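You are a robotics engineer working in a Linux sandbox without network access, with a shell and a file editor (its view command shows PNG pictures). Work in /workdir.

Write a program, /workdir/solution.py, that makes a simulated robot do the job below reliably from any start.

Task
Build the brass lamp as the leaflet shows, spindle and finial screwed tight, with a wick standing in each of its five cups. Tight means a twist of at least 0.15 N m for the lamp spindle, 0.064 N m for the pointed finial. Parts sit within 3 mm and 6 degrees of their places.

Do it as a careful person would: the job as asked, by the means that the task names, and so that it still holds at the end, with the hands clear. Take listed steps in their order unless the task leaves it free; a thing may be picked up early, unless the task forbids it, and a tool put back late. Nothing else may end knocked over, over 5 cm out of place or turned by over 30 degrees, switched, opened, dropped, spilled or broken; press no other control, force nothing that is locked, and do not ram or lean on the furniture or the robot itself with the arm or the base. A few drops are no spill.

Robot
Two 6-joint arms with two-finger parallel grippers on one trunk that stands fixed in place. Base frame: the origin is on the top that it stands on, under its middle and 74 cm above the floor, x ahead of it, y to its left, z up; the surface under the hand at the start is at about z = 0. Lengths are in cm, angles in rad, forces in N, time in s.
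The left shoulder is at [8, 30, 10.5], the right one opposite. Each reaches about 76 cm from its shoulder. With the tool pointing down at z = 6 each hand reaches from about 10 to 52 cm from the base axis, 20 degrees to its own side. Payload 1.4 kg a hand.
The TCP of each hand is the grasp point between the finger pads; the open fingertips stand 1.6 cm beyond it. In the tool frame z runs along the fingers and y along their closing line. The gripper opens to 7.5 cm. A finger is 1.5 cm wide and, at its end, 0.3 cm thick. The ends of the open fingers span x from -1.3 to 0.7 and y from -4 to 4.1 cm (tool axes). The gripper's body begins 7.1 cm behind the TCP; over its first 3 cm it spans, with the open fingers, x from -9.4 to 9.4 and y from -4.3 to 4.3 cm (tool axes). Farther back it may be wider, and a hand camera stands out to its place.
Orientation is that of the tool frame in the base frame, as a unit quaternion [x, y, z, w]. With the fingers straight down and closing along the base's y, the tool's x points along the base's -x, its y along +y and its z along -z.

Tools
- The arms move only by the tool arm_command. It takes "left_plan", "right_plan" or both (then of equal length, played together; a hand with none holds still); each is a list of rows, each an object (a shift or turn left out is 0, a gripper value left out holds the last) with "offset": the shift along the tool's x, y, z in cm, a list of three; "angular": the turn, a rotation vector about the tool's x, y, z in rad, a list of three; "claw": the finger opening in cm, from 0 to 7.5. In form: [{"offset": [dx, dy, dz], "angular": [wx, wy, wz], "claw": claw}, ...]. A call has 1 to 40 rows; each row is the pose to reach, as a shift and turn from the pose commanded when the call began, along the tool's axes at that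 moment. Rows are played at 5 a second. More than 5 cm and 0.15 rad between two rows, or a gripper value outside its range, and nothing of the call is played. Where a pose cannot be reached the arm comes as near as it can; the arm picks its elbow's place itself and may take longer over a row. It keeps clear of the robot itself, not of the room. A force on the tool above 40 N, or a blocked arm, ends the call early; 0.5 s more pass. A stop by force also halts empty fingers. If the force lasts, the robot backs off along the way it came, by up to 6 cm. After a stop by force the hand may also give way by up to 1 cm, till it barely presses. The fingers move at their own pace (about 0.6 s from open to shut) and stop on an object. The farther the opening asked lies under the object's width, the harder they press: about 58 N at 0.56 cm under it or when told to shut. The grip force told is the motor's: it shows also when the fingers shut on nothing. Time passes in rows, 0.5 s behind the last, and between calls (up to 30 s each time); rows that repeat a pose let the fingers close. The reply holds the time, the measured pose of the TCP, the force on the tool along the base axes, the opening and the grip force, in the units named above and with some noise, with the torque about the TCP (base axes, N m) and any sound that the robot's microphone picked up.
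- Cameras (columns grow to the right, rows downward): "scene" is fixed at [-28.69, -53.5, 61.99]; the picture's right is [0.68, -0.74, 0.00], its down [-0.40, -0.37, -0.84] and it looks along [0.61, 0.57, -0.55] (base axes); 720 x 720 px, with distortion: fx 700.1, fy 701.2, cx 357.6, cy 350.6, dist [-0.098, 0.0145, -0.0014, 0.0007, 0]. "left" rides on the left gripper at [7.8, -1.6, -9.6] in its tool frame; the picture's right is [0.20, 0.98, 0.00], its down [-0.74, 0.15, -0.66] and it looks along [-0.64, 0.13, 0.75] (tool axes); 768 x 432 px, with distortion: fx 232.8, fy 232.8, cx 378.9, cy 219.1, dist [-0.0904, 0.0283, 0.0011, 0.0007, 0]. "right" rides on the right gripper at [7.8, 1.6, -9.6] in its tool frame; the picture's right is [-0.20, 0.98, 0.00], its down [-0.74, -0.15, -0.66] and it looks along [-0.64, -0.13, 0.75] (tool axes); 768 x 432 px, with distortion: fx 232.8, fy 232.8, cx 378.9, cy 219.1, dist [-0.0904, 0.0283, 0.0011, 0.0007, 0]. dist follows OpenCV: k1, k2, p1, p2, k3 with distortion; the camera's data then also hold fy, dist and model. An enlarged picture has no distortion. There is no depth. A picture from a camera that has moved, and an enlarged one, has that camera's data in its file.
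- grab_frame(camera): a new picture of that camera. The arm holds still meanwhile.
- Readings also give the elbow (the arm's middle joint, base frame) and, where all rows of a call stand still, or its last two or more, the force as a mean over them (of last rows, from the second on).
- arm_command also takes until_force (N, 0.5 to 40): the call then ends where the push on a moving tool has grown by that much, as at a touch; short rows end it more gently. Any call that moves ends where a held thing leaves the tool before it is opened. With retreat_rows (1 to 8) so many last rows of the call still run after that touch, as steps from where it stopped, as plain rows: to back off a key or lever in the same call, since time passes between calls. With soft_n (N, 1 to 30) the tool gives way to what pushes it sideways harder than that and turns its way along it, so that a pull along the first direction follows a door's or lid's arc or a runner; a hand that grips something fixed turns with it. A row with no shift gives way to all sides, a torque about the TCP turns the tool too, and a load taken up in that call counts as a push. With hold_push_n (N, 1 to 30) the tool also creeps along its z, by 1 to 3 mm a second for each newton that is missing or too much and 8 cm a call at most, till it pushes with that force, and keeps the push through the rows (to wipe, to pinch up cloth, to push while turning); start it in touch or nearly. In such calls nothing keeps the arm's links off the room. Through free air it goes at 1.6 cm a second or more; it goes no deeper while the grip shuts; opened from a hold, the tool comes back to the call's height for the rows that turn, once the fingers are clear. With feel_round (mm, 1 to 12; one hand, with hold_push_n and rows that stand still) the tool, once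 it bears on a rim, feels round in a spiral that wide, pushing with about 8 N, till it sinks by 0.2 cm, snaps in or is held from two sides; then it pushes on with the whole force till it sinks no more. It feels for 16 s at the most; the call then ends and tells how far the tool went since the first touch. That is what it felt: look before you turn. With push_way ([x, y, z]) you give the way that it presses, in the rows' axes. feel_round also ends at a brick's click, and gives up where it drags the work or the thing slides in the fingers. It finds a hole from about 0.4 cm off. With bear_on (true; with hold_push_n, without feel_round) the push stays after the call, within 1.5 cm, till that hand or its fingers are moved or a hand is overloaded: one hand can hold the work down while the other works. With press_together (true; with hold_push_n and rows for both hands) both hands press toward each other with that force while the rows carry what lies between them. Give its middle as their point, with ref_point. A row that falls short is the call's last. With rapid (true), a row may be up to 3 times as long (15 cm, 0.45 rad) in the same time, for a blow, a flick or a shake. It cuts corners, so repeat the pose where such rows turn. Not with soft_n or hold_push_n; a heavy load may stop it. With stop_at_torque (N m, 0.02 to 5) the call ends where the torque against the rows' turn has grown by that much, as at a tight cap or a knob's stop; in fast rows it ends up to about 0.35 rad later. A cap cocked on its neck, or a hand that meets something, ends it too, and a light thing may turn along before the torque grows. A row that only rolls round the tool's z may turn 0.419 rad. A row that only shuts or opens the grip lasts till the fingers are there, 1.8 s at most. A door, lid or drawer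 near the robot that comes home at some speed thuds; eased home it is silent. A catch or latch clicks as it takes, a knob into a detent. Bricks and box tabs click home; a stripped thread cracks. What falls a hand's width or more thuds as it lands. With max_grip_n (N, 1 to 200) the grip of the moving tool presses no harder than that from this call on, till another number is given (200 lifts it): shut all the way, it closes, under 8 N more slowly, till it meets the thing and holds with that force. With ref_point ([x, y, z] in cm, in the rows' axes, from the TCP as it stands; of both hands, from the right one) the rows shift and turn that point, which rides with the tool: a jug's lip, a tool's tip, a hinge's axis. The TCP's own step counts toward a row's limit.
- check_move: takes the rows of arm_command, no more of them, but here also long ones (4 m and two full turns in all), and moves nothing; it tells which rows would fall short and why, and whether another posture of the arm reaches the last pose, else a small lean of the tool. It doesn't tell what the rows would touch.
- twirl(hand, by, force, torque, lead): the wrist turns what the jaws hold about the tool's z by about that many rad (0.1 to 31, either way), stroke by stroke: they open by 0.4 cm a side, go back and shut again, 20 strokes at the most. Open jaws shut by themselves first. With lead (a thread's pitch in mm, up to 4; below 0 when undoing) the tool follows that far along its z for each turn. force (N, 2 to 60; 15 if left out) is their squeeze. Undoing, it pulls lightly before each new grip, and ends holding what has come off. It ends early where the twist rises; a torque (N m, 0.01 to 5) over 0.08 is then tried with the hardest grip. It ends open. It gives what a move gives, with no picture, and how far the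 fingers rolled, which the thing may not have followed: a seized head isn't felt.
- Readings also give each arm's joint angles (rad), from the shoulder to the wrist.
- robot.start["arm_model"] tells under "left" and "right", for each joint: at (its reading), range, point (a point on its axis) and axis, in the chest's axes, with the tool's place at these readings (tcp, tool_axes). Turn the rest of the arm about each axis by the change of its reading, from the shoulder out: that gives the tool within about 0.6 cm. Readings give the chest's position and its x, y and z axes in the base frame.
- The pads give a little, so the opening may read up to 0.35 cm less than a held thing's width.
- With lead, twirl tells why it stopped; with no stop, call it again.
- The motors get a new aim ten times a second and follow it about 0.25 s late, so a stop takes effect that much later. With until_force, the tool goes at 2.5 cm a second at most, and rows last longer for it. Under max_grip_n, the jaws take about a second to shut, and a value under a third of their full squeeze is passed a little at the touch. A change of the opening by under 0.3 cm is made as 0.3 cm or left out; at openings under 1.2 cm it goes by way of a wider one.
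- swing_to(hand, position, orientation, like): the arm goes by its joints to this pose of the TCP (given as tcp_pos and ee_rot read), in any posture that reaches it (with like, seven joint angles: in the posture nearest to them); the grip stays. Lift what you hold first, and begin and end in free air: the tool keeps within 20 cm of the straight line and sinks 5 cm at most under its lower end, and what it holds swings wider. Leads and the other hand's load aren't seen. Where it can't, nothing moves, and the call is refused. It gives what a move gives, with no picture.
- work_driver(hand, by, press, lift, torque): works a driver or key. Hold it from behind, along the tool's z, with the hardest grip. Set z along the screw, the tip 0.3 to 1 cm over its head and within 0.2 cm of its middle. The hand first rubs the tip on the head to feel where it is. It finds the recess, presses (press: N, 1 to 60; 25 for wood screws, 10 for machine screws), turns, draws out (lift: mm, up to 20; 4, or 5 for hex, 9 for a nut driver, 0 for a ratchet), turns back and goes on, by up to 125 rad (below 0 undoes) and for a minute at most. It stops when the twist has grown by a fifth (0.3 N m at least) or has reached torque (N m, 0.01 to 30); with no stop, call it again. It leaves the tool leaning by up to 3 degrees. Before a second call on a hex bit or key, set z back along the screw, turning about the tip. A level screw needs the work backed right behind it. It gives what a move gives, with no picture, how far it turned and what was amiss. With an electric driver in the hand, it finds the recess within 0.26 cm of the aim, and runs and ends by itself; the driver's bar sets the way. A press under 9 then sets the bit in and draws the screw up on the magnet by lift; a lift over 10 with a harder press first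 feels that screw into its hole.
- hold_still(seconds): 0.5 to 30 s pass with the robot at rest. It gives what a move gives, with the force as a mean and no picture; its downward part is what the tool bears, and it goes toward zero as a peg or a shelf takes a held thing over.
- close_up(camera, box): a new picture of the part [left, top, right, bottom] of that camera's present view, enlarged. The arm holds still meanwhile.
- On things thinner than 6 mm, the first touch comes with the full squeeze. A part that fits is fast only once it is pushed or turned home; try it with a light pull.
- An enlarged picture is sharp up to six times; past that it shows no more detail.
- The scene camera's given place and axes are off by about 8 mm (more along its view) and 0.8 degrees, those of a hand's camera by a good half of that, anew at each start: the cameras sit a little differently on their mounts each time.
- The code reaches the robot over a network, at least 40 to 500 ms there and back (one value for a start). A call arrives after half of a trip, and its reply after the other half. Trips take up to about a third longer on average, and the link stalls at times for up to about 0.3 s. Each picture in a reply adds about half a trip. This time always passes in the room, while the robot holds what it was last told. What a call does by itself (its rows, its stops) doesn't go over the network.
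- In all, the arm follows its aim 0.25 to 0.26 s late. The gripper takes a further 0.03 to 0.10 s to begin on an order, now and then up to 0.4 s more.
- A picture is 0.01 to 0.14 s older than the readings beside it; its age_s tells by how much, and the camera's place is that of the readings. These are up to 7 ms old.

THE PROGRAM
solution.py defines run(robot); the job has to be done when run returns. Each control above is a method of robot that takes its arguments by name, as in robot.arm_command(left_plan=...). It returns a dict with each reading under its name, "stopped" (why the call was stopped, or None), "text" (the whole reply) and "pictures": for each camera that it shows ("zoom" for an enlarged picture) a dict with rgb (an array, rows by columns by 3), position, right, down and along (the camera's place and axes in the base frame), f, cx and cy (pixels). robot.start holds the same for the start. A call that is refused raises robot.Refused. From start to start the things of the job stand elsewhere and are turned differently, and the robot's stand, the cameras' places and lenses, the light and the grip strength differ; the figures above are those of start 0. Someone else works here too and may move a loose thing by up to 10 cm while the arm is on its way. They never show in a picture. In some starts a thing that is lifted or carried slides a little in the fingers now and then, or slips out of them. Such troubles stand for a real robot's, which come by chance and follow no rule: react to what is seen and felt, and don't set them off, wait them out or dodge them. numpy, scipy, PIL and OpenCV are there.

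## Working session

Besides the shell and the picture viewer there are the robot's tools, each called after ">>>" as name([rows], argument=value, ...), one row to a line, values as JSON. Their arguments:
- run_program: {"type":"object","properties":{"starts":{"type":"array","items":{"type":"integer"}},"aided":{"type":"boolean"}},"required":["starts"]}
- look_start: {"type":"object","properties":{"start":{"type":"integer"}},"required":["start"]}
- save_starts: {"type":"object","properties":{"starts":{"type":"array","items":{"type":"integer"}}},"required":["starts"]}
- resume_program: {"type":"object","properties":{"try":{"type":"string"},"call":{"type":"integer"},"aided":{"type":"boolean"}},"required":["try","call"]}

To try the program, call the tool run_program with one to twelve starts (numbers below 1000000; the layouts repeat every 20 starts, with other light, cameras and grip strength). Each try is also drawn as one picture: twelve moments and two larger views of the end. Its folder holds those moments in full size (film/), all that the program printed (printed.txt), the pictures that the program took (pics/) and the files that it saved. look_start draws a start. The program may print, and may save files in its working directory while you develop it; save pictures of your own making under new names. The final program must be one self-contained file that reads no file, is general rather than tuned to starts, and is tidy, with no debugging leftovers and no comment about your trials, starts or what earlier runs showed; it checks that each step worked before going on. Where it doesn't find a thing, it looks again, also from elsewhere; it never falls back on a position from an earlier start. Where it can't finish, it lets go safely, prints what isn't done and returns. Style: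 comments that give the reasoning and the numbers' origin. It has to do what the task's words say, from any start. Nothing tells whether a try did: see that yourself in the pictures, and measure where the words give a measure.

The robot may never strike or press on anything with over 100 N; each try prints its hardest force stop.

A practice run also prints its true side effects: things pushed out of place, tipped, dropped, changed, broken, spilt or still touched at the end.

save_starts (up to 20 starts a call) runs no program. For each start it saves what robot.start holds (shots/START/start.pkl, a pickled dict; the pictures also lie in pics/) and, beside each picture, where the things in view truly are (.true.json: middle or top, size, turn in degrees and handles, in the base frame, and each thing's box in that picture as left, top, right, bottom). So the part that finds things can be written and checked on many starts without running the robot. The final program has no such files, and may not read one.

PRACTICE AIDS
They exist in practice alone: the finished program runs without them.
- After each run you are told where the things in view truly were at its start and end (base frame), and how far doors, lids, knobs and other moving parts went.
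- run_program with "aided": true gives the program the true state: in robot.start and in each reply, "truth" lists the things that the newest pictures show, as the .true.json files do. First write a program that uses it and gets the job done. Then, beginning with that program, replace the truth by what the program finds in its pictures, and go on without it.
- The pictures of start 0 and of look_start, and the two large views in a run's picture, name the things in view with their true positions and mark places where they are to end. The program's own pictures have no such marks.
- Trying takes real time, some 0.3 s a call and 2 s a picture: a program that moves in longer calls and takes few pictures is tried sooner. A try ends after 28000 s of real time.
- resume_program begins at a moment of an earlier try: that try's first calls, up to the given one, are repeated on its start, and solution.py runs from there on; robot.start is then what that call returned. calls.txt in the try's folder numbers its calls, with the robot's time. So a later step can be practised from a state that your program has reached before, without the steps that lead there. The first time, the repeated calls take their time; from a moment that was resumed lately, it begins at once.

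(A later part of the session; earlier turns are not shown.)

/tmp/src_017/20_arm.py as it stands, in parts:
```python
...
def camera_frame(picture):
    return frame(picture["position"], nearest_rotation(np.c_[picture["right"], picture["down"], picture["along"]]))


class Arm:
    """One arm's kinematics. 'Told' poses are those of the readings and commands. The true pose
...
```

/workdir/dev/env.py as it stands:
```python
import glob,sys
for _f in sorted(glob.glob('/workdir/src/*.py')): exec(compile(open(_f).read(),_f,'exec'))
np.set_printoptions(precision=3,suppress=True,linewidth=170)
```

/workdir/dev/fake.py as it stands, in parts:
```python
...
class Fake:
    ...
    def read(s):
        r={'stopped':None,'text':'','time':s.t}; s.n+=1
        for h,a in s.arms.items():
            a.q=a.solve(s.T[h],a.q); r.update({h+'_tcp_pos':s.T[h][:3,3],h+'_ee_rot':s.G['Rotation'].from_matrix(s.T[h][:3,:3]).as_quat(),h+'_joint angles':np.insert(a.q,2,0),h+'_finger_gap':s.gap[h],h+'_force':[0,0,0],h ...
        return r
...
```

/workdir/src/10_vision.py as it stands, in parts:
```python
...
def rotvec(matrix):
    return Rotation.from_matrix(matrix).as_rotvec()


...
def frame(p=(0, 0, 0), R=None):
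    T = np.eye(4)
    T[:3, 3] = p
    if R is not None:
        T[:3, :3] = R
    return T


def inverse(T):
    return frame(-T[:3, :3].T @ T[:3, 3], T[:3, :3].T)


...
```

>>> run_program(starts=[20,21,22,23,24,25,26,27], aided=true)

```text
start 20: the program ran to its end; ended at 167 s after 103 calls; force stops 0; side effects: none; picture: runs/017_start20/film.png
truly, at the start (base frame, cm): lamp foot middle [27.5, 1.4, 9.2], turned 82.0 degrees; drip dish middle [36.7, 34.6, 1.2], turned -95.0 degrees; bell piece middle [25.4, 21.2, 1.5], turned -95.0 degrees; vase piece middle [37.3, 19.6, 2.0], turned -95.0 degrees; fluted ball middle [26.1, 37.2, 1.4], turned -95.0 degrees; wide ring middle [25.9, 29.2, 1.0], turned -95.0 degrees; lotus piece middle [33.3, 25.3, 1.5], turned -95.0 degrees; five-cup oil dish middle [34.9, -27.2, 1.1], turned -85.0 degrees; ghee wick middle [22.9, -12.3, 1.9], turned 95.0 degrees; ghee wick middle [23.4, -17.3, 1.9], turned 95.0 degrees; ghee wick middle [23.8, -22.2, 1.9], turned 95.0 degrees; ghee wick middle [24.2, -27.2, 1.9], turned 95.0 degrees; ghee wick middle [24.6, -32.2, 1.9], turned 95.0 degrees; lamp spindle middle [36.7, -12.7, 2.6], turned 95.0 degrees; pointed finial middle [30.2, -13.2, 2.4], turned 95.0 degrees; red tray middle [32.1, 28.6, 0.6], turned -95.0 degrees
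truly, at the end (base frame, cm): lamp foot middle [27.5, 1.4, 9.2], turned 82.0 degrees; drip dish middle [36.7, 34.6, 1.2], turned -95.0 degrees; bell piece middle [25.4, 21.2, 1.5], turned -95.0 degrees; vase piece middle [37.3, 19.6, 2.0], turned -95.0 degrees; fluted ball middle [26.1, 37.2, 1.4], turned -95.0 degrees; wide ring middle [25.9, 29.2, 1.0], turned -95.0 degrees; lotus piece middle [33.3, 25.3, 1.5], turned -95.0 degrees; five-cup oil dish middle [34.9, -27.2, 1.1], turned -85.0 degrees; ghee wick middle [22.9, -12.3, 1.9], turned 95.0 degrees; ghee wick middle [23.4, -17.3, 1.9], turned 95.0 degrees; ghee wick middle [23.8, -22.2, 1.9], turned 95.0 degrees; ghee wick middle [24.2, -27.2, 1.9], turned 95.0 degrees; ghee wick middle [24.6, -32.2, 1.9], turned 95.0 degrees; lamp spindle middle [36.7, -12.7, 2.6], turned 95.0 degrees; pointed finial middle [30.2, -13.2, 2.4], turned 95.0 degrees; red tray middle [32.1, 28.6, 0.6], turned -95.0 degrees
Not done: the right arm fell short
calls 103 sim 167 real 179 cpu 24

start 21: the program ran to its end; ended at 2377 s after 1097 calls; force stops 0; side effects: bl wick4 is still touched; picture: runs/017_start21/film.png
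truly, at the start (base frame, cm): lamp foot middle [34.5, 2.9, 9.2], turned -86.0 degrees; drip dish middle [34.2, 34.1, 1.2], turned -90.0 degrees; bell piece middle [24.3, 19.6, 1.5], turned -90.0 degrees; vase piece middle [36.3, 19.1, 2.0], turned -90.0 degrees; fluted ball middle [23.4, 35.6, 1.4], turned -90.0 degrees; wide ring middle [24.1, 27.6, 1.0], turned -90.0 degrees; lotus piece middle [31.8, 24.4, 1.5], turned -90.0 degrees; five-cup oil dish middle [34.9, -29.5, 1.1], turned -84.0 degrees; ghee wick middle [22.7, -14.8, 1.9], turned 96.0 degrees; ghee wick middle [23.2, -19.8, 1.9], turned 96.0 degrees; ghee wick middle [24.1, -29.7, 1.9], turned 96.0 degrees; ghee wick middle [24.6, -34.7, 1.9], turned 96.0 degrees; lamp spindle middle [36.5, -15.0, 2.6], turned 96.0 degrees; pointed finial middle [30.0, -15.6, 2.4], turned 96.0 degrees; red tray middle [30.3, 27.6, 0.6], turned -90.0 degrees; red tray middle [30.8, -24.1, 0.6], turned -84.0 degrees
truly, at the end (base frame, cm): lamp foot middle [34.3, 2.9, 9.2], turned -89.0 degrees; drip dish middle [34.2, 2.9, 4.0], turned -147.0 degrees; bell piece middle [34.3, 2.9, 5.9], turned -71.0 degrees; vase piece middle [34.3, 2.9, 8.6], turned -122.0 degrees; fluted ball middle [34.3, 2.9, 11.2], turned 171.0 degrees; wide ring middle [34.3, 2.9, 12.8], turned -103.0 degrees; lotus piece middle [34.3, 3.0, 14.5], turned -136.0 degrees; five-cup oil dish middle [34.7, 3.3, 16.3], turned -49.0 degrees; ghee wick middle [38.3, 6.5, 17.8], turned 129.0 degrees; ghee wick middle [36.3, -29.3, 1.2], turned 93.0 degrees; ghee wick middle [33.0, -29.8, 1.2], turned 98.0 degrees; ghee wick middle [33.4, -22.8, 1.9], turned 133.0 degrees; ghee wick middle [24.7, -34.7, 6.9], turned 95.0 degrees; lamp spindle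 middle [34.3, 2.9, 19.1], turned 121.0 degrees; pointed finial middle [34.3, 2.9, 22.4], turned 117.0 degrees; red tray middle [30.8, -24.1, 0.6], turned -84.0 degrees
242 465s BLOCKED fluted ball
853 1910s TROUBLE the ghee wick cannot be brought to its place as it is held
857 1918s DOWN ghee wick [ 32.64 -29.93   2.84] 26.00 1.03
874 1950s FOUND ghee wick [  7.25 -57.06   0.93] 86.01
889 1984s TROUBLE the ghee wick cannot be brought to its place as it is held
893 1990s DOWN ghee wick [ 32.66 -29.93   2.81] 26.00 0.54
910 2023s FOUND ghee wick [ 31.54 -30.14   1.14] 90.53
924 2052s TROUBLE the ghee wick cannot be brought to its place as it is held
928 2059s DOWN ghee wick [ 31.83 -23.07   2.86] 26.00 1.03
945 2092s FOUND ghee wick [ 31.8  -23.01   1.96] 2.32
959 2118s TROUBLE the ghee wick cannot be brought to its place as it is held
963 2124s DOWN ghee wick [ 31.92 -23.05   2.94] 26.00 1.53
980 2153s FOUND ghee wick [ 32.01 -23.07   2.01] 1.08
994 2180s TROUBLE the ghee wick cannot be brought to its place as it is held
998 2187s DOWN ghee wick [ 32.26 -23.02   2.65] 26.00 1.38
1015 2220s FOUND ghee wick [ 32.02 -23.11   1.94] 1.41
1029 2249s TROUBLE the ghee wick cannot be brought to its place as it is held
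1033 2255s DOWN ghee wick [ 32.   -23.03   2.72] 26.00 1.76
1050 2288s FOUND ghee wick [ 31.83 -23.05   1.95] 0.91
1063 2312s TROUBLE the ghee wick cannot be brought to its place as it is held
1067 2319s DOWN ghee wick [ 32.14 -23.05   2.67] 26.00 1.54
1084 2350s FOUND ghee wick [ 35.1  -29.64   1.08] 92.01
1097 2376s TROUBLE the ghee wick cannot be brought to its place as it is held
Not done: the ghee wick cannot be brought to its place as it is held
calls 1097 sim 2376 real 3956 cpu 135

start 22: the program ran to its end; ended at 278 s after 177 calls; force stops 0; side effects: bl drip is still touched; picture: runs/017_start22/film.png
truly, at the start (base frame, cm): lamp foot middle [24.6, 7.5, 9.2], turned -4.0 degrees; drip dish middle [35.8, 37.8, 1.2], turned -93.0 degrees; bell piece middle [25.0, 24.0, 1.5], turned -93.0 degrees; vase piece middle [37.0, 22.8, 2.0], turned -93.0 degrees; fluted ball middle [25.1, 40.0, 1.4], turned -93.0 degrees; wide ring middle [25.3, 32.0, 1.0], turned -93.0 degrees; lotus piece middle [32.8, 28.3, 1.5], turned -93.0 degrees; five-cup oil dish middle [33.2, -25.2, 1.1], turned -96.0 degrees; ghee wick middle [24.0, -8.4, 1.9], turned 84.0 degrees; ghee wick middle [23.6, -13.4, 1.9], turned 84.0 degrees; ghee wick middle [23.1, -18.4, 1.9], turned 84.0 degrees; ghee wick middle [22.6, -23.3, 1.9], turned 84.0 degrees; ghee wick middle [22.1, -28.3, 1.9], turned 84.0 degrees; lamp spindle middle [37.5, -11.2, 2.6], turned 84.0 degrees; pointed finial middle [31.1, -10.6, 2.4], turned 84.0 degrees; red tray middle [31.5, 31.6, 0.6], turned -93.0 degrees
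truly, at the end (base frame, cm): lamp foot middle [24.6, 7.5, 9.2], turned -4.0 degrees; drip dish middle [15.7, 18.5, 40.6], turned -155.0 degrees; bell piece middle [25.0, 24.0, 1.5], turned -93.0 degrees; vase piece middle [37.0, 22.8, 2.0], turned -93.0 degrees; fluted ball middle [25.1, 40.0, 1.4], turned -93.0 degrees; wide ring middle [25.3, 32.0, 1.0], turned -93.0 degrees; lotus piece middle [32.8, 28.3, 1.5], turned -93.0 degrees; five-cup oil dish middle [33.2, -25.2, 1.1], turned -96.0 degrees; lamp spindle middle [37.5, -11.2, 2.6], turned 84.0 degrees; pointed finial middle [31.1, -10.6, 2.4], turned 84.0 degrees; red tray middle [30.2, -19.1, 0.6], turned -96.0 degrees; lamp leaflet middle [59.2, 2.1, 13.3], turned -83.0 degrees; red tray middle [31.5, 31.6, 0.6], turned -93.0 degrees
141 226s BLOCKED drip dish
155 242s BLOCKED drip dish
168 257s BLOCKED drip dish
170 259s TROUBLE the drip dish does not go onto the rod
171 262s TROUBLE the left arm finds no way down
172 265s TROUBLE the left arm finds no way down
173 268s TROUBLE the left arm finds no way down
174 270s TROUBLE the left arm finds no way down
175 273s TROUBLE the left arm finds no way down
176 276s TROUBLE the left arm finds no way down
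177 278s TROUBLE the left arm finds no way down
Not done: the left arm finds no way down
calls 177 sim 278 real 363 cpu 55

start 23: the program ran to its end; ended at 684 s after 411 calls; force stops 1, the hardest at 54 N; side effects: none; picture: runs/017_start23/film.png
truly, at the start (base frame, cm): lamp foot middle [33.3, 1.9, 9.2], turned 37.0 degrees; drip dish middle [33.8, 34.3, 1.2], turned -88.0 degrees; bell piece middle [24.4, 19.5, 1.5], turned -88.0 degrees; vase piece middle [36.4, 19.5, 2.0], turned -88.0 degrees; fluted ball middle [23.0, 35.5, 1.4], turned -88.0 degrees; wide ring middle [23.9, 27.5, 1.0], turned -88.0 degrees; lotus piece middle [31.7, 24.6, 1.5], turned -88.0 degrees; five-cup oil dish middle [35.5, -30.3, 1.1], turned -86.0 degrees; ghee wick middle [23.6, -15.4, 1.9], turned 94.0 degrees; ghee wick middle [24.0, -20.3, 1.9], turned 94.0 degrees; ghee wick middle [24.4, -25.3, 1.9], turned 94.0 degrees; ghee wick middle [24.8, -30.3, 1.9], turned 94.0 degrees; ghee wick middle [25.2, -35.3, 1.9], turned 94.0 degrees; lamp spindle middle [37.4, -15.8, 2.6], turned 94.0 degrees; pointed finial middle [30.9, -16.3, 2.4], turned 94.0 degrees; red tray middle [31.6, -24.8, 0.6], turned -86.0 degrees
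truly, at the end (base frame, cm): lamp foot middle [33.3, 1.9, 9.2], turned 37.0 degrees; drip dish middle [33.3, 1.8, 4.0], turned -140.0 degrees; bell piece middle [33.3, 1.9, 5.9], turned -59.0 degrees; vase piece middle [33.3, 1.9, 8.6], turned -111.0 degrees; fluted ball middle [33.5, 1.5, 18.8], turned -177.0 degrees; wide ring middle [23.9, 27.5, 1.0], turned -88.0 degrees; lotus piece middle [31.7, 24.6, 1.5], turned -88.0 degrees; five-cup oil dish middle [35.5, -30.3, 1.1], turned -86.0 degrees; ghee wick middle [23.6, -15.4, 1.9], turned 94.0 degrees; ghee wick middle [24.0, -20.3, 1.9], turned 94.0 degrees; ghee wick middle [24.4, -25.3, 1.9], turned 94.0 degrees; ghee wick middle [24.8, -30.3, 1.9], turned 94.0 degrees; ghee wick middle [25.2, -35.3, 1.9], turned 94.0 degrees; lamp spindle middle [37.4, -15.8, 2.6], turned 94.0 degrees; pointed finial middle [30.9, -16.3, 2.4], turned 94.0 degrees; red tray middle [30.1, 27.7, 0.6], turned -88.0 degrees
177 331s STOP arm_command stopped in row 3 (left hand): the force on the tool passed its limit at 54 N (the readings
177 331s TROUBLE stopped in row 3 (left hand): the force on the tool passed its limit at 54 N (the readings are from after the stop) (hand on the robo
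249 426s BLOCKED bell piece
266 451s STOP arm_command stopped in row 4 (left hand): the force on the tool changed by as much as was asked; the c
266 451s TROUBLE stopped in row 4 (left hand): the force on the tool changed by as much as was asked; the commanded pose now lies on the row's line, a
267 453s HEARD heard: thud
355 600s BLOCKED fluted ball
375 629s STOP arm_command stopped in row 4 (left hand): the force on the tool changed by as much as was asked; the c
375 629s TROUBLE stopped in row 4 (left hand): the force on the tool changed by as much as was asked; the commanded pose now lies on the row's line, a
398 659s TROUBLE the fluted ball is not where it should be
411 682s FOUND fluted ball [31.49  5.9   1.63] 89.04
411 682s TROUBLE there is no way to take the fluted ball
411 682s TROUBLE there is no way to take the fluted ball
411 682s TROUBLE there is no way to take the fluted ball
411 682s TROUBLE there is no way to take the fluted ball
411 682s TROUBLE there is no way to take the fluted ball
411 682s TROUBLE there is no way to take the fluted ball
Not done: there is no way to take the fluted ball
calls 411 sim 682 real 727 cpu 87

start 24: the program ran to its end; ended at 2733 s after 1266 calls; force stops 0; side effects: none; picture: runs/017_start24/film.png
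truly, at the start (base frame, cm): lamp foot middle [36.9, 3.0, 9.2], turned 147.0 degrees; drip dish middle [33.4, 36.7, 1.2], turned -78.0 degrees; bell piece middle [26.5, 20.5, 1.5], turned -78.0 degrees; vase piece middle [38.4, 22.5, 2.0], turned -78.0 degrees; fluted ball middle [22.5, 36.0, 1.4], turned -78.0 degrees; wide ring middle [24.7, 28.3, 1.0], turned -78.0 degrees; lotus piece middle [32.9, 26.7, 1.5], turned -78.0 degrees; five-cup oil dish middle [35.3, -31.6, 1.1], turned -95.0 degrees; ghee wick middle [25.9, -14.9, 1.9], turned 85.0 degrees; ghee wick middle [25.5, -19.9, 1.9], turned 85.0 degrees; ghee wick middle [25.1, -24.9, 1.9], turned 85.0 degrees; ghee wick middle [24.7, -29.9, 1.9], turned 85.0 degrees; lamp spindle middle [39.5, -17.6, 2.6], turned 85.0 degrees; pointed finial middle [33.0, -17.0, 2.4], turned 85.0 degrees; red tray middle [32.3, -25.5, 0.6], turned -95.0 degrees; red tray middle [30.8, 29.6, 0.6], turned -78.0 degrees
truly, at the end (base frame, cm): lamp foot middle [36.7, 2.9, 9.2], turned 142.0 degrees; drip dish middle [36.7, 2.9, 4.0], turned -141.0 degrees; bell piece middle [36.7, 2.9, 5.9], turned -124.0 degrees; vase piece middle [36.7, 2.9, 8.6], turned -124.0 degrees; fluted ball middle [36.7, 2.9, 11.2], turned 171.0 degrees; wide ring middle [36.7, 3.0, 12.8], turned -170.0 degrees; lotus piece middle [36.8, 2.9, 14.5], turned -149.0 degrees; five-cup oil dish middle [37.3, 3.0, 16.3], turned -81.0 degrees; ghee wick middle [25.9, -14.9, 1.9], turned 85.0 degrees; ghee wick middle [24.2, -34.8, 1.9], turned 85.0 degrees; lamp spindle middle [36.7, 2.9, 19.1], turned 14.0 degrees; lamp leaflet middle [56.8, -0.1, 13.3], turned -88.0 degrees; red tray middle [30.8, 29.6, 0.6], turned -78.0 degrees; red tray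 middle [32.3, -25.5, 0.6], turned -95.0 degrees
147 268s BLOCKED drip dish
165 291s BLOCKED drip dish
452 717s BLOCKED lamp spindle
472 740s BLOCKED lamp spindle
490 762s BLOCKED lamp spindle
492 765s TROUBLE the lamp spindle does not go onto its thread
496 773s DOWN lamp spindle [ 32.41 -29.99   2.41] 46.00 0.52
513 801s FOUND lamp spindle [ 33.01 -30.     2.56] 0.09
730 1398s TROUBLE the lamp spindle does not get tight
792 1539s TROUBLE the lamp spindle does not get tight
860 1696s TROUBLE the lamp spindle does not get tight
926 1859s TROUBLE the lamp spindle does not get tight
1055 2202s TROUBLE the lamp spindle does not get tight
1189 2552s TROUBLE the lamp spindle does not get tight
1266 2733s TROUBLE the lamp spindle does not get tight
Not done: the lamp spindle does not get tight
calls 1266 sim 2733 real 5427 cpu 104

start 25: the program ran to its end; ended at 3497 s after 1642 calls; force stops 0; side effects: bl wick2 is still touched; picture: runs/017_start25/film.png
truly, at the start (base frame, cm): lamp foot middle [27.9, -4.3, 9.2], turned 101.0 degrees; drip dish middle [37.1, 30.2, 1.2], turned -91.0 degrees; bell piece middle [26.9, 15.8, 1.5], turned -91.0 degrees; vase piece middle [38.9, 15.2, 2.0], turned -91.0 degrees; fluted ball middle [26.3, 31.8, 1.4], turned -91.0 degrees; wide ring middle [26.8, 23.8, 1.0], turned -91.0 degrees; lotus piece middle [34.5, 20.5, 1.5], turned -91.0 degrees; five-cup oil dish middle [34.9, -33.1, 1.1], turned -85.0 degrees; ghee wick middle [22.9, -18.2, 1.9], turned 95.0 degrees; ghee wick middle [23.4, -23.2, 1.9], turned 95.0 degrees; ghee wick middle [23.8, -28.2, 1.9], turned 95.0 degrees; ghee wick middle [24.2, -33.1, 1.9], turned 95.0 degrees; ghee wick middle [24.6, -38.1, 1.9], turned 95.0 degrees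; lamp spindle middle [36.7, -18.6, 2.6], turned 95.0 degrees; pointed finial middle [30.2, -19.1, 2.4], turned 95.0 degrees; red tray middle [33.0, 23.8, 0.6], turned -91.0 degrees
truly, at the end (base frame, cm): lamp foot middle [26.6, -5.1, 9.2], turned 81.0 degrees; drip dish middle [26.5, -5.1, 4.0], turned -172.0 degrees; bell piece middle [26.6, -5.1, 5.9], turned -141.0 degrees; vase piece middle [26.6, -5.1, 8.6], turned -158.0 degrees; fluted ball middle [26.6, -5.1, 11.2], turned 155.0 degrees; wide ring middle [26.6, -5.1, 12.8], turned -115.0 degrees; lotus piece middle [26.6, -5.1, 14.5], turned -100.0 degrees; five-cup oil dish middle [27.0, -5.4, 16.3], turned -127.0 degrees; ghee wick middle [32.6, -30.2, 1.9], turned 72.0 degrees; ghee wick middle [23.4, -23.2, 1.9], turned 95.0 degrees; ghee wick middle [30.8, -2.3, 19.2], turned 147.0 degrees; ghee wick middle [24.2, -33.1, 1.9], turned 95.0 degrees; ghee wick middle [24.6, -38.1, 1.9], turned 95.0 degrees; lamp spindle middle [26.6, -5.1, 19.1], turned -2.0 degrees; pointed finial middle [26.6, -5.1, 22.4], turned 121.0 degrees; lamp leaflet middle [59.0, -2.2, 13.3], turned -80.0 degrees
123 233s FOUND ghee wick [ 27.85 -23.09   1.9 ] 0.99
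186 338s BLOCKED bell piece
313 522s BLOCKED wide ring
444 704s BLOCKED lamp spindle
645 1266s TROUBLE the lamp spindle does not get tight
706 1401s TROUBLE the lamp spindle does not get tight
823 1729s TROUBLE the lamp spindle does not get tight
887 1870s TROUBLE the lamp spindle does not get tight
949 2007s TROUBLE the lamp spindle does not get tight
1030 2219s TROUBLE the lamp spindle does not get tight
1339 2987s TROUBLE the ghee wick does not lie in the fingers as it should
1343 2996s DOWN ghee wick [ 32.87 -29.97   2.91] 26.00 1.64
1360 3023s FOUND ghee wick [ 32.73 -29.97   1.95] 1.92
1388 3069s TROUBLE the ghee wick does not lie in the fingers as it should
1392 3077s DOWN ghee wick [ 31.83 -23.1    2.81] 22.00 1.99
1409 3106s FOUND ghee wick [ 31.97 -23.18   1.96] 1.38
1429 3138s TROUBLE the ghee wick does not lie in the fingers as it should
1433 3146s DOWN ghee wick [ 31.85 -23.09   2.79] 22.00 0.53
1450 3173s FOUND ghee wick [ 31.89 -23.21   1.98] 3.60
1464 3201s TROUBLE the ghee wick cannot be brought to its place as it is held
1468 3207s DOWN ghee wick [ 32.06 -23.04   2.96] 22.00 1.90
1486 3238s FOUND ghee wick [ 31.69 -23.16   1.92] 1.49
1506 3273s TROUBLE the ghee wick does not lie in the fingers as it should
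1510 3281s DOWN ghee wick [ 31.89 -23.09   2.8 ] 22.00 1.18
1527 3309s FOUND ghee wick [ 31.88 -23.17   1.95] 2.23
1554 3350s TROUBLE the ghee wick does not lie in the fingers as it should
1558 3358s DOWN ghee wick [ 31.78 -23.11   2.83] 26.00 1.65
1575 3384s FOUND ghee wick [ 31.9  -23.16   1.86] 0.69
1601 3428s TROUBLE the ghee wick does not lie in the fingers as it should
1605 3437s DOWN ghee wick [ 31.72 -23.12   2.84] 26.00 1.80
1622 3463s FOUND ghee wick [ 31.89 -23.14   1.96] 1.69
1642 3495s TROUBLE the ghee wick does not lie in the fingers as it should
Not done: the ghee wick does not lie in the fingers as it should
calls 1642 sim 3495 real 6586 cpu 189

start 26: the program ran to its end; ended at 220 s after 136 calls; force stops 1, the hardest at 52 N; side effects: none; picture: runs/017_start26/film.png
truly, at the start (base frame, cm): lamp foot middle [20.7, -3.1, 9.2], turned 57.0 degrees; drip dish middle [28.6, 31.5, 1.2], turned -85.0 degrees; bell piece middle [20.0, 16.1, 1.5], turned -85.0 degrees; vase piece middle [32.0, 16.8, 2.0], turned -85.0 degrees; fluted ball middle [17.7, 32.0, 1.4], turned -85.0 degrees; wide ring middle [19.1, 24.1, 1.0], turned -85.0 degrees; lotus piece middle [27.0, 21.6, 1.5], turned -85.0 degrees; five-cup oil dish middle [27.9, -35.1, 1.1], turned -96.0 degrees; ghee wick middle [17.9, -28.2, 1.9], turned 84.0 degrees; ghee wick middle [17.4, -33.1, 1.9], turned 84.0 degrees; ghee wick middle [16.8, -38.1, 1.9], turned 84.0 degrees; lamp spindle middle [32.5, -21.2, 2.6], turned 84.0 degrees; pointed finial middle [26.0, -20.5, 2.4], turned 84.0 degrees; red tray middle [25.1, -29.0, 0.6], turned -96.0 degrees; red tray middle [25.2, 24.7, 0.6], turned -85.0 degrees; lamp leaflet middle [51.4, 9.8, 13.3], turned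 -87.0 degrees
truly, at the end (base frame, cm): lamp foot middle [20.7, -3.1, 9.2], turned 57.0 degrees; drip dish middle [28.6, 31.5, 1.2], turned -85.0 degrees; bell piece middle [20.0, 16.1, 1.5], turned -85.0 degrees; vase piece middle [32.0, 16.8, 2.0], turned -85.0 degrees; fluted ball middle [17.7, 32.0, 1.4], turned -85.0 degrees; wide ring middle [19.1, 24.1, 1.0], turned -85.0 degrees; lotus piece middle [27.0, 21.6, 1.5], turned -85.0 degrees; five-cup oil dish middle [27.9, -35.1, 1.1], turned -96.0 degrees; ghee wick middle [19.0, -18.2, 1.9], turned 84.0 degrees; ghee wick middle [18.5, -23.2, 1.9], turned 84.0 degrees; ghee wick middle [17.9, -28.2, 1.9], turned 84.0 degrees; ghee wick middle [17.4, -33.1, 1.9], turned 84.0 degrees; ghee wick middle [16.8, -38.1, 1.9], turned 84.0 degrees; lamp spindle middle [32.5, -21.2, 2.6], turned 84.0 degrees; pointed finial middle [26.0, -20.5, 2.4], turned 84.0 degrees; red tray middle [25.2, 24.7, 0.6], turned -85.0 degrees
115 199s STOP arm_command stopped in row 7 (left hand): the force on the tool passed its limit at 52 N (the readings
115 199s TROUBLE stopped in row 7 (left hand): the force on the tool passed its limit at 52 N (the readings are from after the stop); the commanded po
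124 207s TROUBLE the left arm fell short
126 210s TROUBLE the left arm fell short
128 212s TROUBLE the left arm fell short
130 214s TROUBLE the left arm fell short
132 216s TROUBLE the left arm fell short
134 218s TROUBLE the left arm fell short
136 220s TROUBLE the left arm fell short
Not done: the left arm fell short
calls 136 sim 220 real 296 cpu 55

start 27: the program ran to its end; ended at 2103 s after 1206 calls; force stops 0; side effects: none; picture: runs/017_start27/film.png
truly, at the start (base frame, cm): lamp foot middle [25.6, -0.1, 9.2], turned 171.0 degrees; drip dish middle [36.1, 31.6, 1.2], turned -98.0 degrees; bell piece middle [24.2, 18.7, 1.5], turned -98.0 degrees; vase piece middle [36.0, 16.5, 2.0], turned -98.0 degrees; fluted ball middle [25.6, 34.6, 1.4], turned -98.0 degrees; wide ring middle [25.1, 26.6, 1.0], turned -98.0 degrees; lotus piece middle [32.3, 22.4, 1.5], turned -98.0 degrees; five-cup oil dish middle [33.6, -30.4, 1.1], turned -96.0 degrees; ghee wick middle [24.5, -13.6, 1.9], turned 84.0 degrees; ghee wick middle [24.0, -18.6, 1.9], turned 84.0 degrees; ghee wick middle [23.5, -23.6, 1.9], turned 84.0 degrees; ghee wick middle [22.5, -33.5, 1.9], turned 84.0 degrees; lamp spindle middle [38.0, -16.4, 2.6], turned 84.0 degrees; pointed finial middle [31.5, -15.8, 2.4], turned 84.0 degrees; red tray middle [31.2, 25.8, 0.6], turned -98.0 degrees; red tray middle [30.7, -24.3, 0.6], turned -96.0 degrees
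truly, at the end (base frame, cm): lamp foot middle [25.3, -0.3, 9.2], turned 166.0 degrees; drip dish middle [25.3, -0.4, 4.0], turned -165.0 degrees; bell piece middle [25.3, -0.3, 5.9], turned -94.0 degrees; vase piece middle [25.3, -0.2, 8.6], turned -138.0 degrees; fluted ball middle [25.3, -0.2, 11.2], turned 154.0 degrees; wide ring middle [25.3, -0.3, 12.8], turned -170.0 degrees; lotus piece middle [25.3, -0.3, 14.5], turned -155.0 degrees; five-cup oil dish middle [25.7, 0.1, 16.3], turned -54.0 degrees; ghee wick middle [20.1, -0.4, 17.8], turned 111.0 degrees; ghee wick middle [29.4, 2.9, 17.8], turned 120.0 degrees; ghee wick middle [23.6, 4.8, 17.8], turned 169.0 degrees; ghee wick middle [29.4, -3.4, 17.8], turned 153.0 degrees; ghee wick middle [23.6, -5.2, 17.8], turned 176.0 degrees; lamp spindle middle [25.3, -0.3, 19.1], turned 33.0 degrees; pointed finial middle [25.3, -0.3, 22.4], turned 111.0 degrees; red tray middle [31.2, 25.8, 0.6], turned -98.0 degrees
252 353s BLOCKED fluted ball
270 371s BLOCKED fluted ball
295 402s TROUBLE the wide ring is not where it should be
308 420s FOUND wide ring [32.41 32.34  1.09] 0.30
463 610s BLOCKED lamp spindle
484 629s BLOCKED lamp spindle
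501 645s BLOCKED lamp spindle
503 648s TROUBLE the lamp spindle does not go onto its thread
507 654s DOWN lamp spindle [ 32.89 -30.     2.59] 46.00 4.81
524 679s FOUND lamp spindle [ 32.93 -29.91   2.52] 0.28
687 1072s TROUBLE the lamp spindle does not get tight
1002 1836s TROUBLE the ghee wick does not lie in the fingers as it should
1006 1843s DOWN ghee wick [ 32.62 -29.96   2.79] 22.00 0.25
1023 1868s FOUND ghee wick [ 32.81 -29.86   1.96] 1.10
1206 2103s DONE
calls 1206 sim 2103 real 4047 cpu 127
```

```bash
cd /workdir; ls runs | tail -8; cat > dev/lg.py <<'E'
import pickle,sys,numpy as np
np.set_printoptions(precision=2,suppress=True,linewidth=220)
L=pickle.load(open(f'/workdir/runs/{sys.argv[1]}/log.pkl','rb'))
for i in range(int(sys.argv[2])-1,min(int(sys.argv[3]),len(L))):
    n,k,r,p=L[i]; h='left' if 'left_plan' in k or k.get('camera')=='left' else 'right'
    rows=k.get(h+'_plan',[])
    print(i+1,n,h,len(rows),{a:b for a,b in k.items() if 'plan' not in a and a!='camera'},r.get('time'),r.get(h+'_tcp_pos'),r.get(h+'_joint angles'),r.get(h+'_force'),r.get(h+'_finger_gap'))
    if len(sys.argv)>4: print('    ',' | '.join(l for l in r['text'].split('\n') if not l.startswith(('left_','right_','time','chest','truth')))[:int(sys.argv[4])])
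E
python3 dev/lg.py 017_start20 101 103 900; echo; python3 dev/lg.py 017_start26 112 126 700; echo; python3 dev/lg.py 017_start23 174 178 700
```

```text
017_start20
017_start21
017_start22
017_start23
017_start24
017_start25
017_start26
017_start27
101 check_move right 27 {} None None None None None
     right hand would fall short: row 24 (row 24: the arm would meet the other arm; short by 4.1 cm and 0.087 rad; another posture of the arm reaches the last pose)
102 check_move right 26 {} None None None None None
     every row is in reach
103 arm_command right 29 {} 166.8 [12.9, 17.35, 22.37] [1.574, 0.572, 0.0, 0.778, 1.408, 2.251, 1.518] [-0.1, -0.3, 0.3] 3.51
     right hand out of reach, approached as far as the arm can: row 22 (row 22: the arm would meet the other arm; short by 0.4 cm and 0.017 rad) | right joints allow a turn about the tool's z of: [0.175, 0.0]

112 arm_command right 16 {} 195.4 [10.72, -9.49, 20.61] [1.669, -0.618, 0.0, 2.042, 1.138, 2.157, 0.759] [-1.0, -0.7, 2.5] 7.5
     right joints allow a turn about the tool's z of: [1.222, -3.316]
113 arm_command left 2 {'max_grip_n': 200} 196.5 [22.53, 38.39, 20.27] [-0.456, -0.546, 0.0, 1.927, 1.274, 1.567, -0.075] [-0.5, -0.4, 0.3] 3.8
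     left joints allow a turn about the tool's z of: [2.269, -2.443]
114 check_move left 7 {} None None None None None
     every row is in reach
115 arm_command left 10 {} 198.6 [26.93, 33.5, 9.89] [-0.145, -0.682, 0.0, 2.459, 0.733, 1.592, -0.024] [-0.3, 0.1, -1.0] 3.8
     left joints allow a turn about the tool's z of: [2.269, -2.269] | stops so far: 1, the hardest at 52 N | stopped in row 7 (left hand): the force on the tool passed its limit at 52 N (the readings are from after the stop); the commanded pose is now the measured one
116 arm_command left 2 {} 199.7 [26.61, 33.51, 9.76] [-0.147, -0.679, 0.0, 2.456, 0.75, 1.592, -0.031] [-0.7, 0.8, -0.4] 4.81
     left joints allow a turn about the tool's z of: [2.269, -2.269] | stops so far: 1, the hardest at 52 N
117 arm_command left 10 {} 202.3 [26.65, 33.51, 14.25] [-0.145, -0.651, 0.0, 2.265, 0.916, 1.592, -0.03] [0.2, 0.0, -0.3] 4.81
     left joints allow a turn about the tool's z of: [2.269, -2.269] | stops so far: 1, the hardest at 52 N
118 arm_command left 2 {'max_grip_n': 200} 204.1 [26.64, 33.51, 14.26] [-0.147, -0.653, 0.0, 2.265, 0.916, 1.59, -0.03] [1.0, -0.3, -0.1] 3.7
     left joints allow a turn about the tool's z of: [2.269, -2.269] | stops so far: 1, the hardest at 52 N
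119 check_move left 5 {} None None None None None
     left hand would fall short: row 3, 4, 5 (row 3: the arm would meet the robot's body; short by 0.7 cm and 0.017 rad; no clear posture reaches the last pose from here; it does with the tool turned by [-0.14, 0.192, -0.122] rad about the base axes)
120 check_move left 5 {} None None None None None
     left hand would fall short: row 4, 5 (row 4: the arm would meet the robot's body; short by 1.8 cm and 0.0 rad; no clear posture reaches the last pose from here; it does with the tool turned by [-0.14, 0.192, -0.122] rad about the base axes)
121 check_move left 6 {} None None None None None
     left hand would fall short: row 4, 5, 6 (row 4: the arm would meet the robot's body; short by 1.0 cm and 0.0 rad; no clear posture reaches the last pose from here; it does with the tool turned by [-0.14, 0.192, -0.122] rad about the base axes)
122 check_move left 6 {} None None None None None
     left hand would fall short: row 6 (row 6: the arm would meet the robot's body; short by 0.5 cm and 0.0 rad; no clear posture reaches the last pose from here; it does with the tool turned by [-0.14, 0.192, -0.122] rad about the base axes)
123 check_move left 6 {} None None None None None
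     every row is in reach
124 arm_command left 9 {} 207.3 [27.82, 31.3, 6.75] [-0.026, -0.745, 0.0, 2.646, 0.515, 1.613, -0.014] [2.2, 0.3, 0.8] 3.7
     left hand out of reach, approached as far as the arm can: row 6 (row 6: the arm would meet the robot's body; short by 0.4 cm and 0.0 rad) | left joints allow a turn about the tool's z of: [2.269, -2.269] | stops so far: 1, the hardest at 52 N
125 arm_command left 2 {} 208.5 [27.83, 31.28, 6.75] [-0.024, -0.749, 0.0, 2.649, 0.511, 1.613, -0.014] [0.8, 0.6, 1.4] 4.7
     left joints allow a turn about the tool's z of: [2.269, -2.269] | stops so far: 1, the hardest at 52 N
126 arm_command left 10 {} 209.6 [27.83, 31.27, 6.74] [-0.024, -0.749, 0.0, 2.649, 0.511, 1.613, -0.014] [1.5, -0.1, 1.4] 4.7
     left hand out of reach, approached as far as the arm can: row 2 (row 2: the arm would meet the robot's body; short by 1.0 cm and 0.0 rad) | left joints allow a turn about the tool's z of: [2.269, -2.269] | stops so far: 1, the hardest at 52 N

174 close_up left 0 {'box': [313, 45, 476, 136]} None None None None None
     4.33 times; it has an f, cx and cy of its own
175 arm_command left 10 {} 328.8 [24.11, 20.04, 4.22] [0.738, -0.71, 0.0, 2.721, 0.51, 1.993, 0.532] [0.7, 2.4, 17.8] 3.85
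     left joints allow a turn about the tool's z of: [0.0, -1.571]
176 close_up left 0 {'box': [314, 112, 463, 195]} None None None None None
     5.01 times; it has an f, cx and cy of its own
177 arm_command left 5 {} 330.9 [24.54, 19.76, 4.05] [0.733, -0.707, 0.0, 2.74, 0.461, 1.997, 0.539] [0.1, -0.5, -1.1] 3.85
     left joints allow a turn about the tool's z of: [0.0, -1.571] | stops so far: 1, the hardest at 54 N | stopped in row 3 (left hand): the force on the tool passed its limit at 54 N (the readings are from after the stop) (hand on the robot's body); the commanded pose is now the measured one
178 arm_command left 2 {} 332.5 [24.18, 19.75, 3.9] [0.737, -0.709, 0.0, 2.737, 0.48, 1.983, 0.531] [-0.5, -0.4, -0.7] 4.83
     left joints allow a turn about the tool's z of: [0.0, -1.571] | stops so far: 1, the hardest at 54 N
```

```bash
cd /workdir; sed -n '/grasp drip/,$p' runs/017_start22/notes.txt | grep -v near | cut -c1-190 | head -60
```

```text
116 197s grasp drip dish [ 2.78 46.  ]
118 197s place drip dish [ 0.14 -0.12  0.03  0.  ] [1.] [127]
120 200s place drip dish [ 0.04  0.02 -0.05 -0.  ] [0.96] [128]
125 208s hold drip dish [ 0.05  0.02 -0.05  0.    0.   -0.    0.02] [0.85] [126] 2.14
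128 213s hold drip dish [-0.01  0.    0.01 -0.   -0.    0.    0.02] [0.91] [126] 2.14
131 215s creep [ 0.09 -0.08  0.06]
131 215s lamp drip dish [ 0.    0.   -0.01 -0.   -0.    0.   -0.    0.09 -0.06  0.09  0.01  0.26 -0.06  0.19] [0.91 0.93 0.33 0.73] [126  30 144  28]
136 220s creep [ 0.12 -0.12  0.06]
136 220s lamp drip dish [-0.01  0.    0.03 -0.   -0.   -0.    0.03  0.01  0.04  0.21  0.01  0.11 -0.17  0.15] [0.91 0.96 0.49 0.71] [126  27 142  32]
136 220s off [-0.03 -0.08  0.22] 0.39
137 222s sink [0.07 0.06 0.09] [-0.8 -0.6 -2.5]
138 223s sink [ 0.05 -0.04 -0.04] [ 0.8  0.5 -0.3]
139 224s sink [0.04 0.02 0.19] [-2.9  3.7  1.7]
140 226s sink [ 0.03 -0.27  0.11] [-1.1  1.1  1.1]
141 226s hold drip dish [-0.01 -0.01  0.02 -0.01  0.25  0.01  0.01] [0.61] [152] 2.11
141 226s BLOCKED drip dish
143 228s hold drip dish [-0.02  0.    0.    0.    0.   -0.   -0.  ] [0.64] [152] 2.11
146 231s creep [ 0.13 -0.12  0.06]
146 231s lamp drip dish [ 0.01 -0.01 -0.03 -0.   -0.    0.    0.01 -0.02 -0.02  0.07  0.    0.1  -0.17  0.19] [0.65 0.69 0.48 0.73] [152  26 145  30]
151 236s creep [ 0.11 -0.15  0.1 ]
151 236s lamp drip dish [ 0.    0.01  0.    0.    0.   -0.    0.01 -0.02  0.01  0.08 -0.01  0.01 -0.23  0.2 ] [0.64 0.64 0.48 0.73] [151  25 142  30]
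151 236s off [ 0.02 -0.01  0.38] 0.31
152 238s sink [-0.02  0.01  0.02] [-0.7  0.1 -2.1]
153 239s sink [ 0.   -0.04 -0.02] [-1.3  2.2 -1.1]
154 241s sink [ 0.02 -0.11  0.28] [-1.8  4.   1.4]
155 242s sink [ 0.12 -0.16  0.29] [-3.6  4.1  2.4]
155 242s BLOCKED drip dish
157 245s hold drip dish [-0.08  0.    0.01  0.    0.06 -0.   -0.02] [0.72] [151] 2.11
160 247s creep [ 0.07 -0.15  0.08]
160 247s lamp drip dish [-0.    0.01  0.05  0.    0.01 -0.   -0.01 -0.   -0.1   0.09  0.    0.1  -0.24  0.21] [0.73 0.74 0.46 0.64] [152  23 144  28]
165 251s creep [ 0.11 -0.16  0.09]
165 251s lamp drip dish [-0.   -0.01 -0.05 -0.   -0.01  0.   -0.   -0.05 -0.03  0.11  0.01  0.2  -0.16  0.31] [0.67 0.65 0.32 0.62] [151  23 139  28]
165 251s off [-0.    0.06  0.46] 0.23
166 254s sink [-0.02 -0.09  0.07] [ 1.1  1.4 -2.2]
167 255s sink [ 0.    0.02 -0.07] [-1.   2.  -2.5]
168 257s sink [ 0.1  -0.09  0.33] [-1.5  2.7  1.6]
168 257s BLOCKED drip dish
170 259s hold drip dish [-0.  0. -0.  0. -0. -0. -0.] [0.71] [151] 2.11
170 259s TROUBLE the drip dish does not go onto the rod
171 262s TROUBLE the left arm finds no way down
172 265s TROUBLE the left arm finds no way down
173 268s TROUBLE the left arm finds no way down
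174 270s TROUBLE the left arm finds no way down
175 273s TROUBLE the left arm finds no way down
176 276s TROUBLE the left arm finds no way down
177 278s TROUBLE the left arm finds no way down
```

```bash
cd /workdir; export OMP_NUM_THREADS=1; cat > /tmp/c1.py <<'E'
exec(open('/workdir/dev/env.py').read())
import pickle
for n in range(21,28):
    st=pickle.load(open(f'runs/017_start{n}/start.pkl','rb')); L=pickle.load(open(f'runs/017_start{n}/log.pkl','rb'))
    for side in('left','right'):
        a=Arm(side,st); D=[]; last=st
        for i,(nm,k,r,p) in enumerate(L):
            if 'left_tcp_pos' in r: last=r
            if k.get('camera')==side:
                pic=list(p.values())[0]; T=frame(last[side+'_tcp_pos'],Rotation.from_quat(last[side+'_ee_rot']).as_matrix())
                E=inverse(T)@camera_frame(pic)@inverse(a.told_mount); D.append(np.r_[E[:3,3],np.degrees(rotvec(E[:3,:3]))])
        D=np.array(D); H=inverse(a.told)@a.home
        print(n,side,len(D),'med',np.median(D,0).round(2),'mad',(1.48*np.median(abs(D-np.median(D,0)),0)).round(2),'max',abs(D-np.median(D,0))[:,:3].max().round(2),'home-told',H[:3,3].round(2),np.degrees(rotvec(H[:3,:3])).round(2),'mount',a.told_mount[:3,3].round(2))
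print(st['arm_model']['left'], st['pictures']['left'], list(L[5][2].keys()), [list(l[2].keys()) for l in L if l[0]=='close_up'][0])
E
python3 /tmp/c1.py
```

```text
21 left 113 med [-0.03  0.03  0.02  0.   -0.05 -0.01] mad [0.04 0.02 0.03 0.05 0.04 0.04] max 0.15 home-told [0.   0.02 0.02] [ 0.04 -0.02  0.05] mount [ 7.78 -1.59 -9.74]
21 right 149 med [-0.04  0.    0.03  0.    0.01 -0.01] mad [0.02 0.04 0.03 0.06 0.07 0.06] max 0.11 home-told [-0.01  0.04 -0.02] [-0.01 -0.07  0.02] mount [ 7.82  1.63 -9.69]
22 left 37 med [-0.12  0.01  0.03  0.04 -0.02  0.  ] mad [0.05 0.06 0.07 0.06 0.06 0.05] max 0.18 home-told [-0.   -0.   -0.02] [0.09 0.01 0.03] mount [ 7.85 -1.72 -9.75]
22 right 28 med [-0.07  0.03 -0.03 -0.05 -0.05  0.03] mad [0.03 0.04 0.01 0.06 0.04 0.03] max 0.08 home-told [-0.01 -0.01 -0.01] [-0.05 -0.04  0.02] mount [ 7.87  1.57 -9.67]
23 left 79 med [-0.08 -0.01  0.02  0.09 -0.04 -0.07] mad [0.04 0.02 0.02 0.07 0.05 0.08] max 0.13 home-told [0.01 0.02 0.01] [ 0.01 -0.1  -0.01] mount [ 7.86 -1.67 -9.73]
23 right 39 med [-0.04 -0.    0.    0.02 -0.01 -0.06] mad [0.02 0.04 0.01 0.09 0.05 0.07] max 0.06 home-told [-0.01 -0.01  0.  ] [-0.05 -0.08  0.01] mount [ 7.85  1.62 -9.69]
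24 left 135 med [-0.04  0.01  0.08  0.04  0.07  0.07] mad [0.02 0.02 0.03 0.05 0.05 0.05] max 0.2 home-told [-0.02  0.01  0.  ] [-0.01  0.06 -0.03] mount [ 7.77 -1.58 -9.76]
24 right 108 med [-0.02 -0.01  0.05  0.1  -0.01 -0.02] mad [0.02 0.02 0.03 0.07 0.06 0.07] max 0.11 home-told [ 0.    0.03 -0.01] [-0.07  0.02 -0.05] mount [ 7.78  1.59 -9.71]
25 left 152 med [-0.04 -0.05 -0.03 -0.05 -0.05 -0.05] mad [0.06 0.02 0.01 0.05 0.03 0.03] max 0.17 home-told [ 0.02  0.   -0.01] [ 0.05 -0.05 -0.09] mount [ 7.83 -1.58 -9.74]
25 right 196 med [-0.01 -0.01 -0.    0.01  0.04 -0.02] mad [0.03 0.02 0.02 0.05 0.06 0.05] max 0.13 home-told [ 0.01 -0.01 -0.01] [0.04 0.08 0.09] mount [ 7.81  1.67 -9.67]
26 left 22 med [-0.12  0.08  0.02 -0.03 -0.09 -0.03] mad [0.09 0.07 0.03 0.08 0.11 0.06] max 0.15 home-told [-0.02  0.    0.02] [-0.01  0.11 -0.04] mount [ 7.88 -1.73 -9.79]
26 right 22 med [-0.04  0.01  0.02 -0.05  0.01 -0.03] mad [0.04 0.04 0.02 0.1  0.07 0.06] max 0.13 home-told [-0.02  0.01  0.03] [-0.05  0.05  0.03] mount [ 7.87  1.6  -9.71]
27 left 147 med [-0.1  -0.07  0.03 -0.01  0.06  0.05] mad [0.03 0.02 0.04 0.05 0.05 0.04] max 0.13 home-told [ 0.   -0.01  0.01] [-0.04  0.05 -0.05] mount [ 7.89 -1.63 -9.75]
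27 right 157 med [-0.05  0.03 -0.03  0.   -0.02  0.03] mad [0.02 0.02 0.01 0.06 0.05 0.05] max 0.08 home-told [-0.01  0.01 -0.02] [-0.01  0.01  0.09] mount [ 7.87  1.61 -9.67]
{'at': [0.00454, 0.43529, 0.0, 1.25699, 1.44025, 1.56347, 0.01152], 'range': [[-2.58309, 3.01942], [-1.53589, 2.05949], [0.0, 0.0], [0.03491, 3.05433], [-1.53589, 1.53589], [0.03491, 3.10669], [-2.05949, 2.05949]], 'point': [[6.0, 30.0, -4.09], [8.0, 29.99, 0.0], [8.0, 29.99, 0.0], [19.13, 29.94, 23.94], [44.18, 29.82, 26.93], [48.2, 29.81, 19.56], [44.28, 29.8, 16.0]], 'axis': [[0.0, 0.0, -1.0], [0.0045, 1.0, 0.0], [0.0, 0.0, 0.0], [0.0045, 1.0, 0.0], [0.0045, 1.0, 0.0], [1.0, -0.0045, 0.0091], [-0.0091, 0.0073, 0.9999]], 'slides': [False, False, False, False, False, False, False], 'tcp': [40.0, 29.67, 2.86], 'tool_axes': [[-0.9999, -0.007, -0.009], [-0.0069, 0.9999, -0.0074], [0.0091, -0.0073, -0.9999]]} {'position': array([32.03, 28.06, 23.05]), 'right': array([-0.211,  0.978, -0.008]), 'down': array([0.731, 0.163, 0.663]), 'along': array([ 0.649,  0.134, -0.749]), 'f': 232.8, 'cx': 378.9, 'cy': 219.1, 'fy': 232.8, 'dist': array([-0.09 ,  0.028,  0.001,  0.001,  0.   ]), 'model': 'radial', 'age_s': 0.091} ['stopped', 'text', 'taken', 'truth'] ['stopped', 'text', '1.99 times; it has an f, cx and cy of its own', 'truth']
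```

```bash
cd /workdir; export OMP_NUM_THREADS=1; cat > /tmp/c1.py <<'E'
exec(open('/workdir/dev/env.py').read())
import pickle
for n in range(21,28):
    st=pickle.load(open(f'runs/017_start{n}/start.pkl','rb')); L=pickle.load(open(f'runs/017_start{n}/log.pkl','rb'))
    for side in('left','right'):
        a=Arm(side,st); A=[];B=[]; last=st; idle=[]; moved=True
        for i,(nm,k,r,p) in enumerate(L):
            if 'left_tcp_pos' in r: last=r; moved=side+'_plan' in k
            if k.get('camera')==side:
                pic=list(p.values())[0]; T=frame(last[side+'_tcp_pos'],Rotation.from_quat(last[side+'_ee_rot']).as_matrix())
                A.append(np.c_[T[:3,:3],np.eye(3)]); B.append(np.array(pic['position'])-T[:3,3]); idle.append(not moved)
        A,B,idle=np.array(A),np.array(B),np.array(idle)
        x=np.linalg.lstsq(A.reshape(-1,6),B.ravel(),rcond=None)[0]; res=B-A@x
        print(n,side,'mount',x[:3].round(2),'base',x[3:].round(2),'rms',res.std(0).round(3),'idle',res[idle].std(0).round(3) if idle.any() else '')
E
python3 /tmp/c1.py
```

```text
21 left mount [ 7.84 -1.63 -9.63] base [0.05 0.06 0.12] rms [0.018 0.018 0.022] idle [0.014 0.011 0.021]
21 right mount [ 7.83  1.62 -9.64] base [0.04 0.02 0.05] rms [0.021 0.022 0.017] idle [0.017 0.01  0.013]
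22 left mount [ 7.83 -1.63 -9.63] base [-0.03 -0.09  0.14] rms [0.02  0.026 0.023] idle 
22 right mount [ 7.82  1.62 -9.64] base [-0.02 -0.04  0.06] rms [0.012 0.018 0.016] idle [0.008 0.01  0.006]
23 left mount [ 7.82 -1.62 -9.64] base [-0.05 -0.05  0.08] rms [0.022 0.02  0.022] idle [0. 0. 0.]
23 right mount [ 7.82  1.61 -9.64] base [-0.03 -0.02  0.04] rms [0.023 0.02  0.022] idle [0.015 0.015 0.01 ]
24 left mount [ 7.83 -1.62 -9.64] base [0.07 0.03 0.12] rms [0.015 0.019 0.017] idle [0.008 0.013 0.013]
24 right mount [ 7.83  1.62 -9.63] base [0.04 0.01 0.06] rms [0.018 0.019 0.019] idle [0.014 0.011 0.011]
25 left mount [ 7.83 -1.62 -9.63] base [-0.06  0.06  0.13] rms [0.019 0.018 0.018] idle [0.012 0.015 0.009]
25 right mount [ 7.82  1.62 -9.64] base [-0.02  0.04  0.05] rms [0.018 0.018 0.02 ] idle [0.008 0.022 0.018]
26 left mount [ 7.83 -1.62 -9.64] base [-0.03 -0.08  0.14] rms [0.021 0.013 0.017] idle 
26 right mount [ 7.82  1.61 -9.64] base [-0.04 -0.03  0.04] rms [0.017 0.017 0.021] idle 
27 left mount [ 7.82 -1.62 -9.65] base [-0.07 -0.02  0.09] rms [0.015 0.015 0.017] idle [0.01  0.013 0.014]
27 right mount [ 7.82  1.63 -9.65] base [-0.04  0.    0.04] rms [0.017 0.017 0.019] idle [0.005 0.012 0.012]
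```

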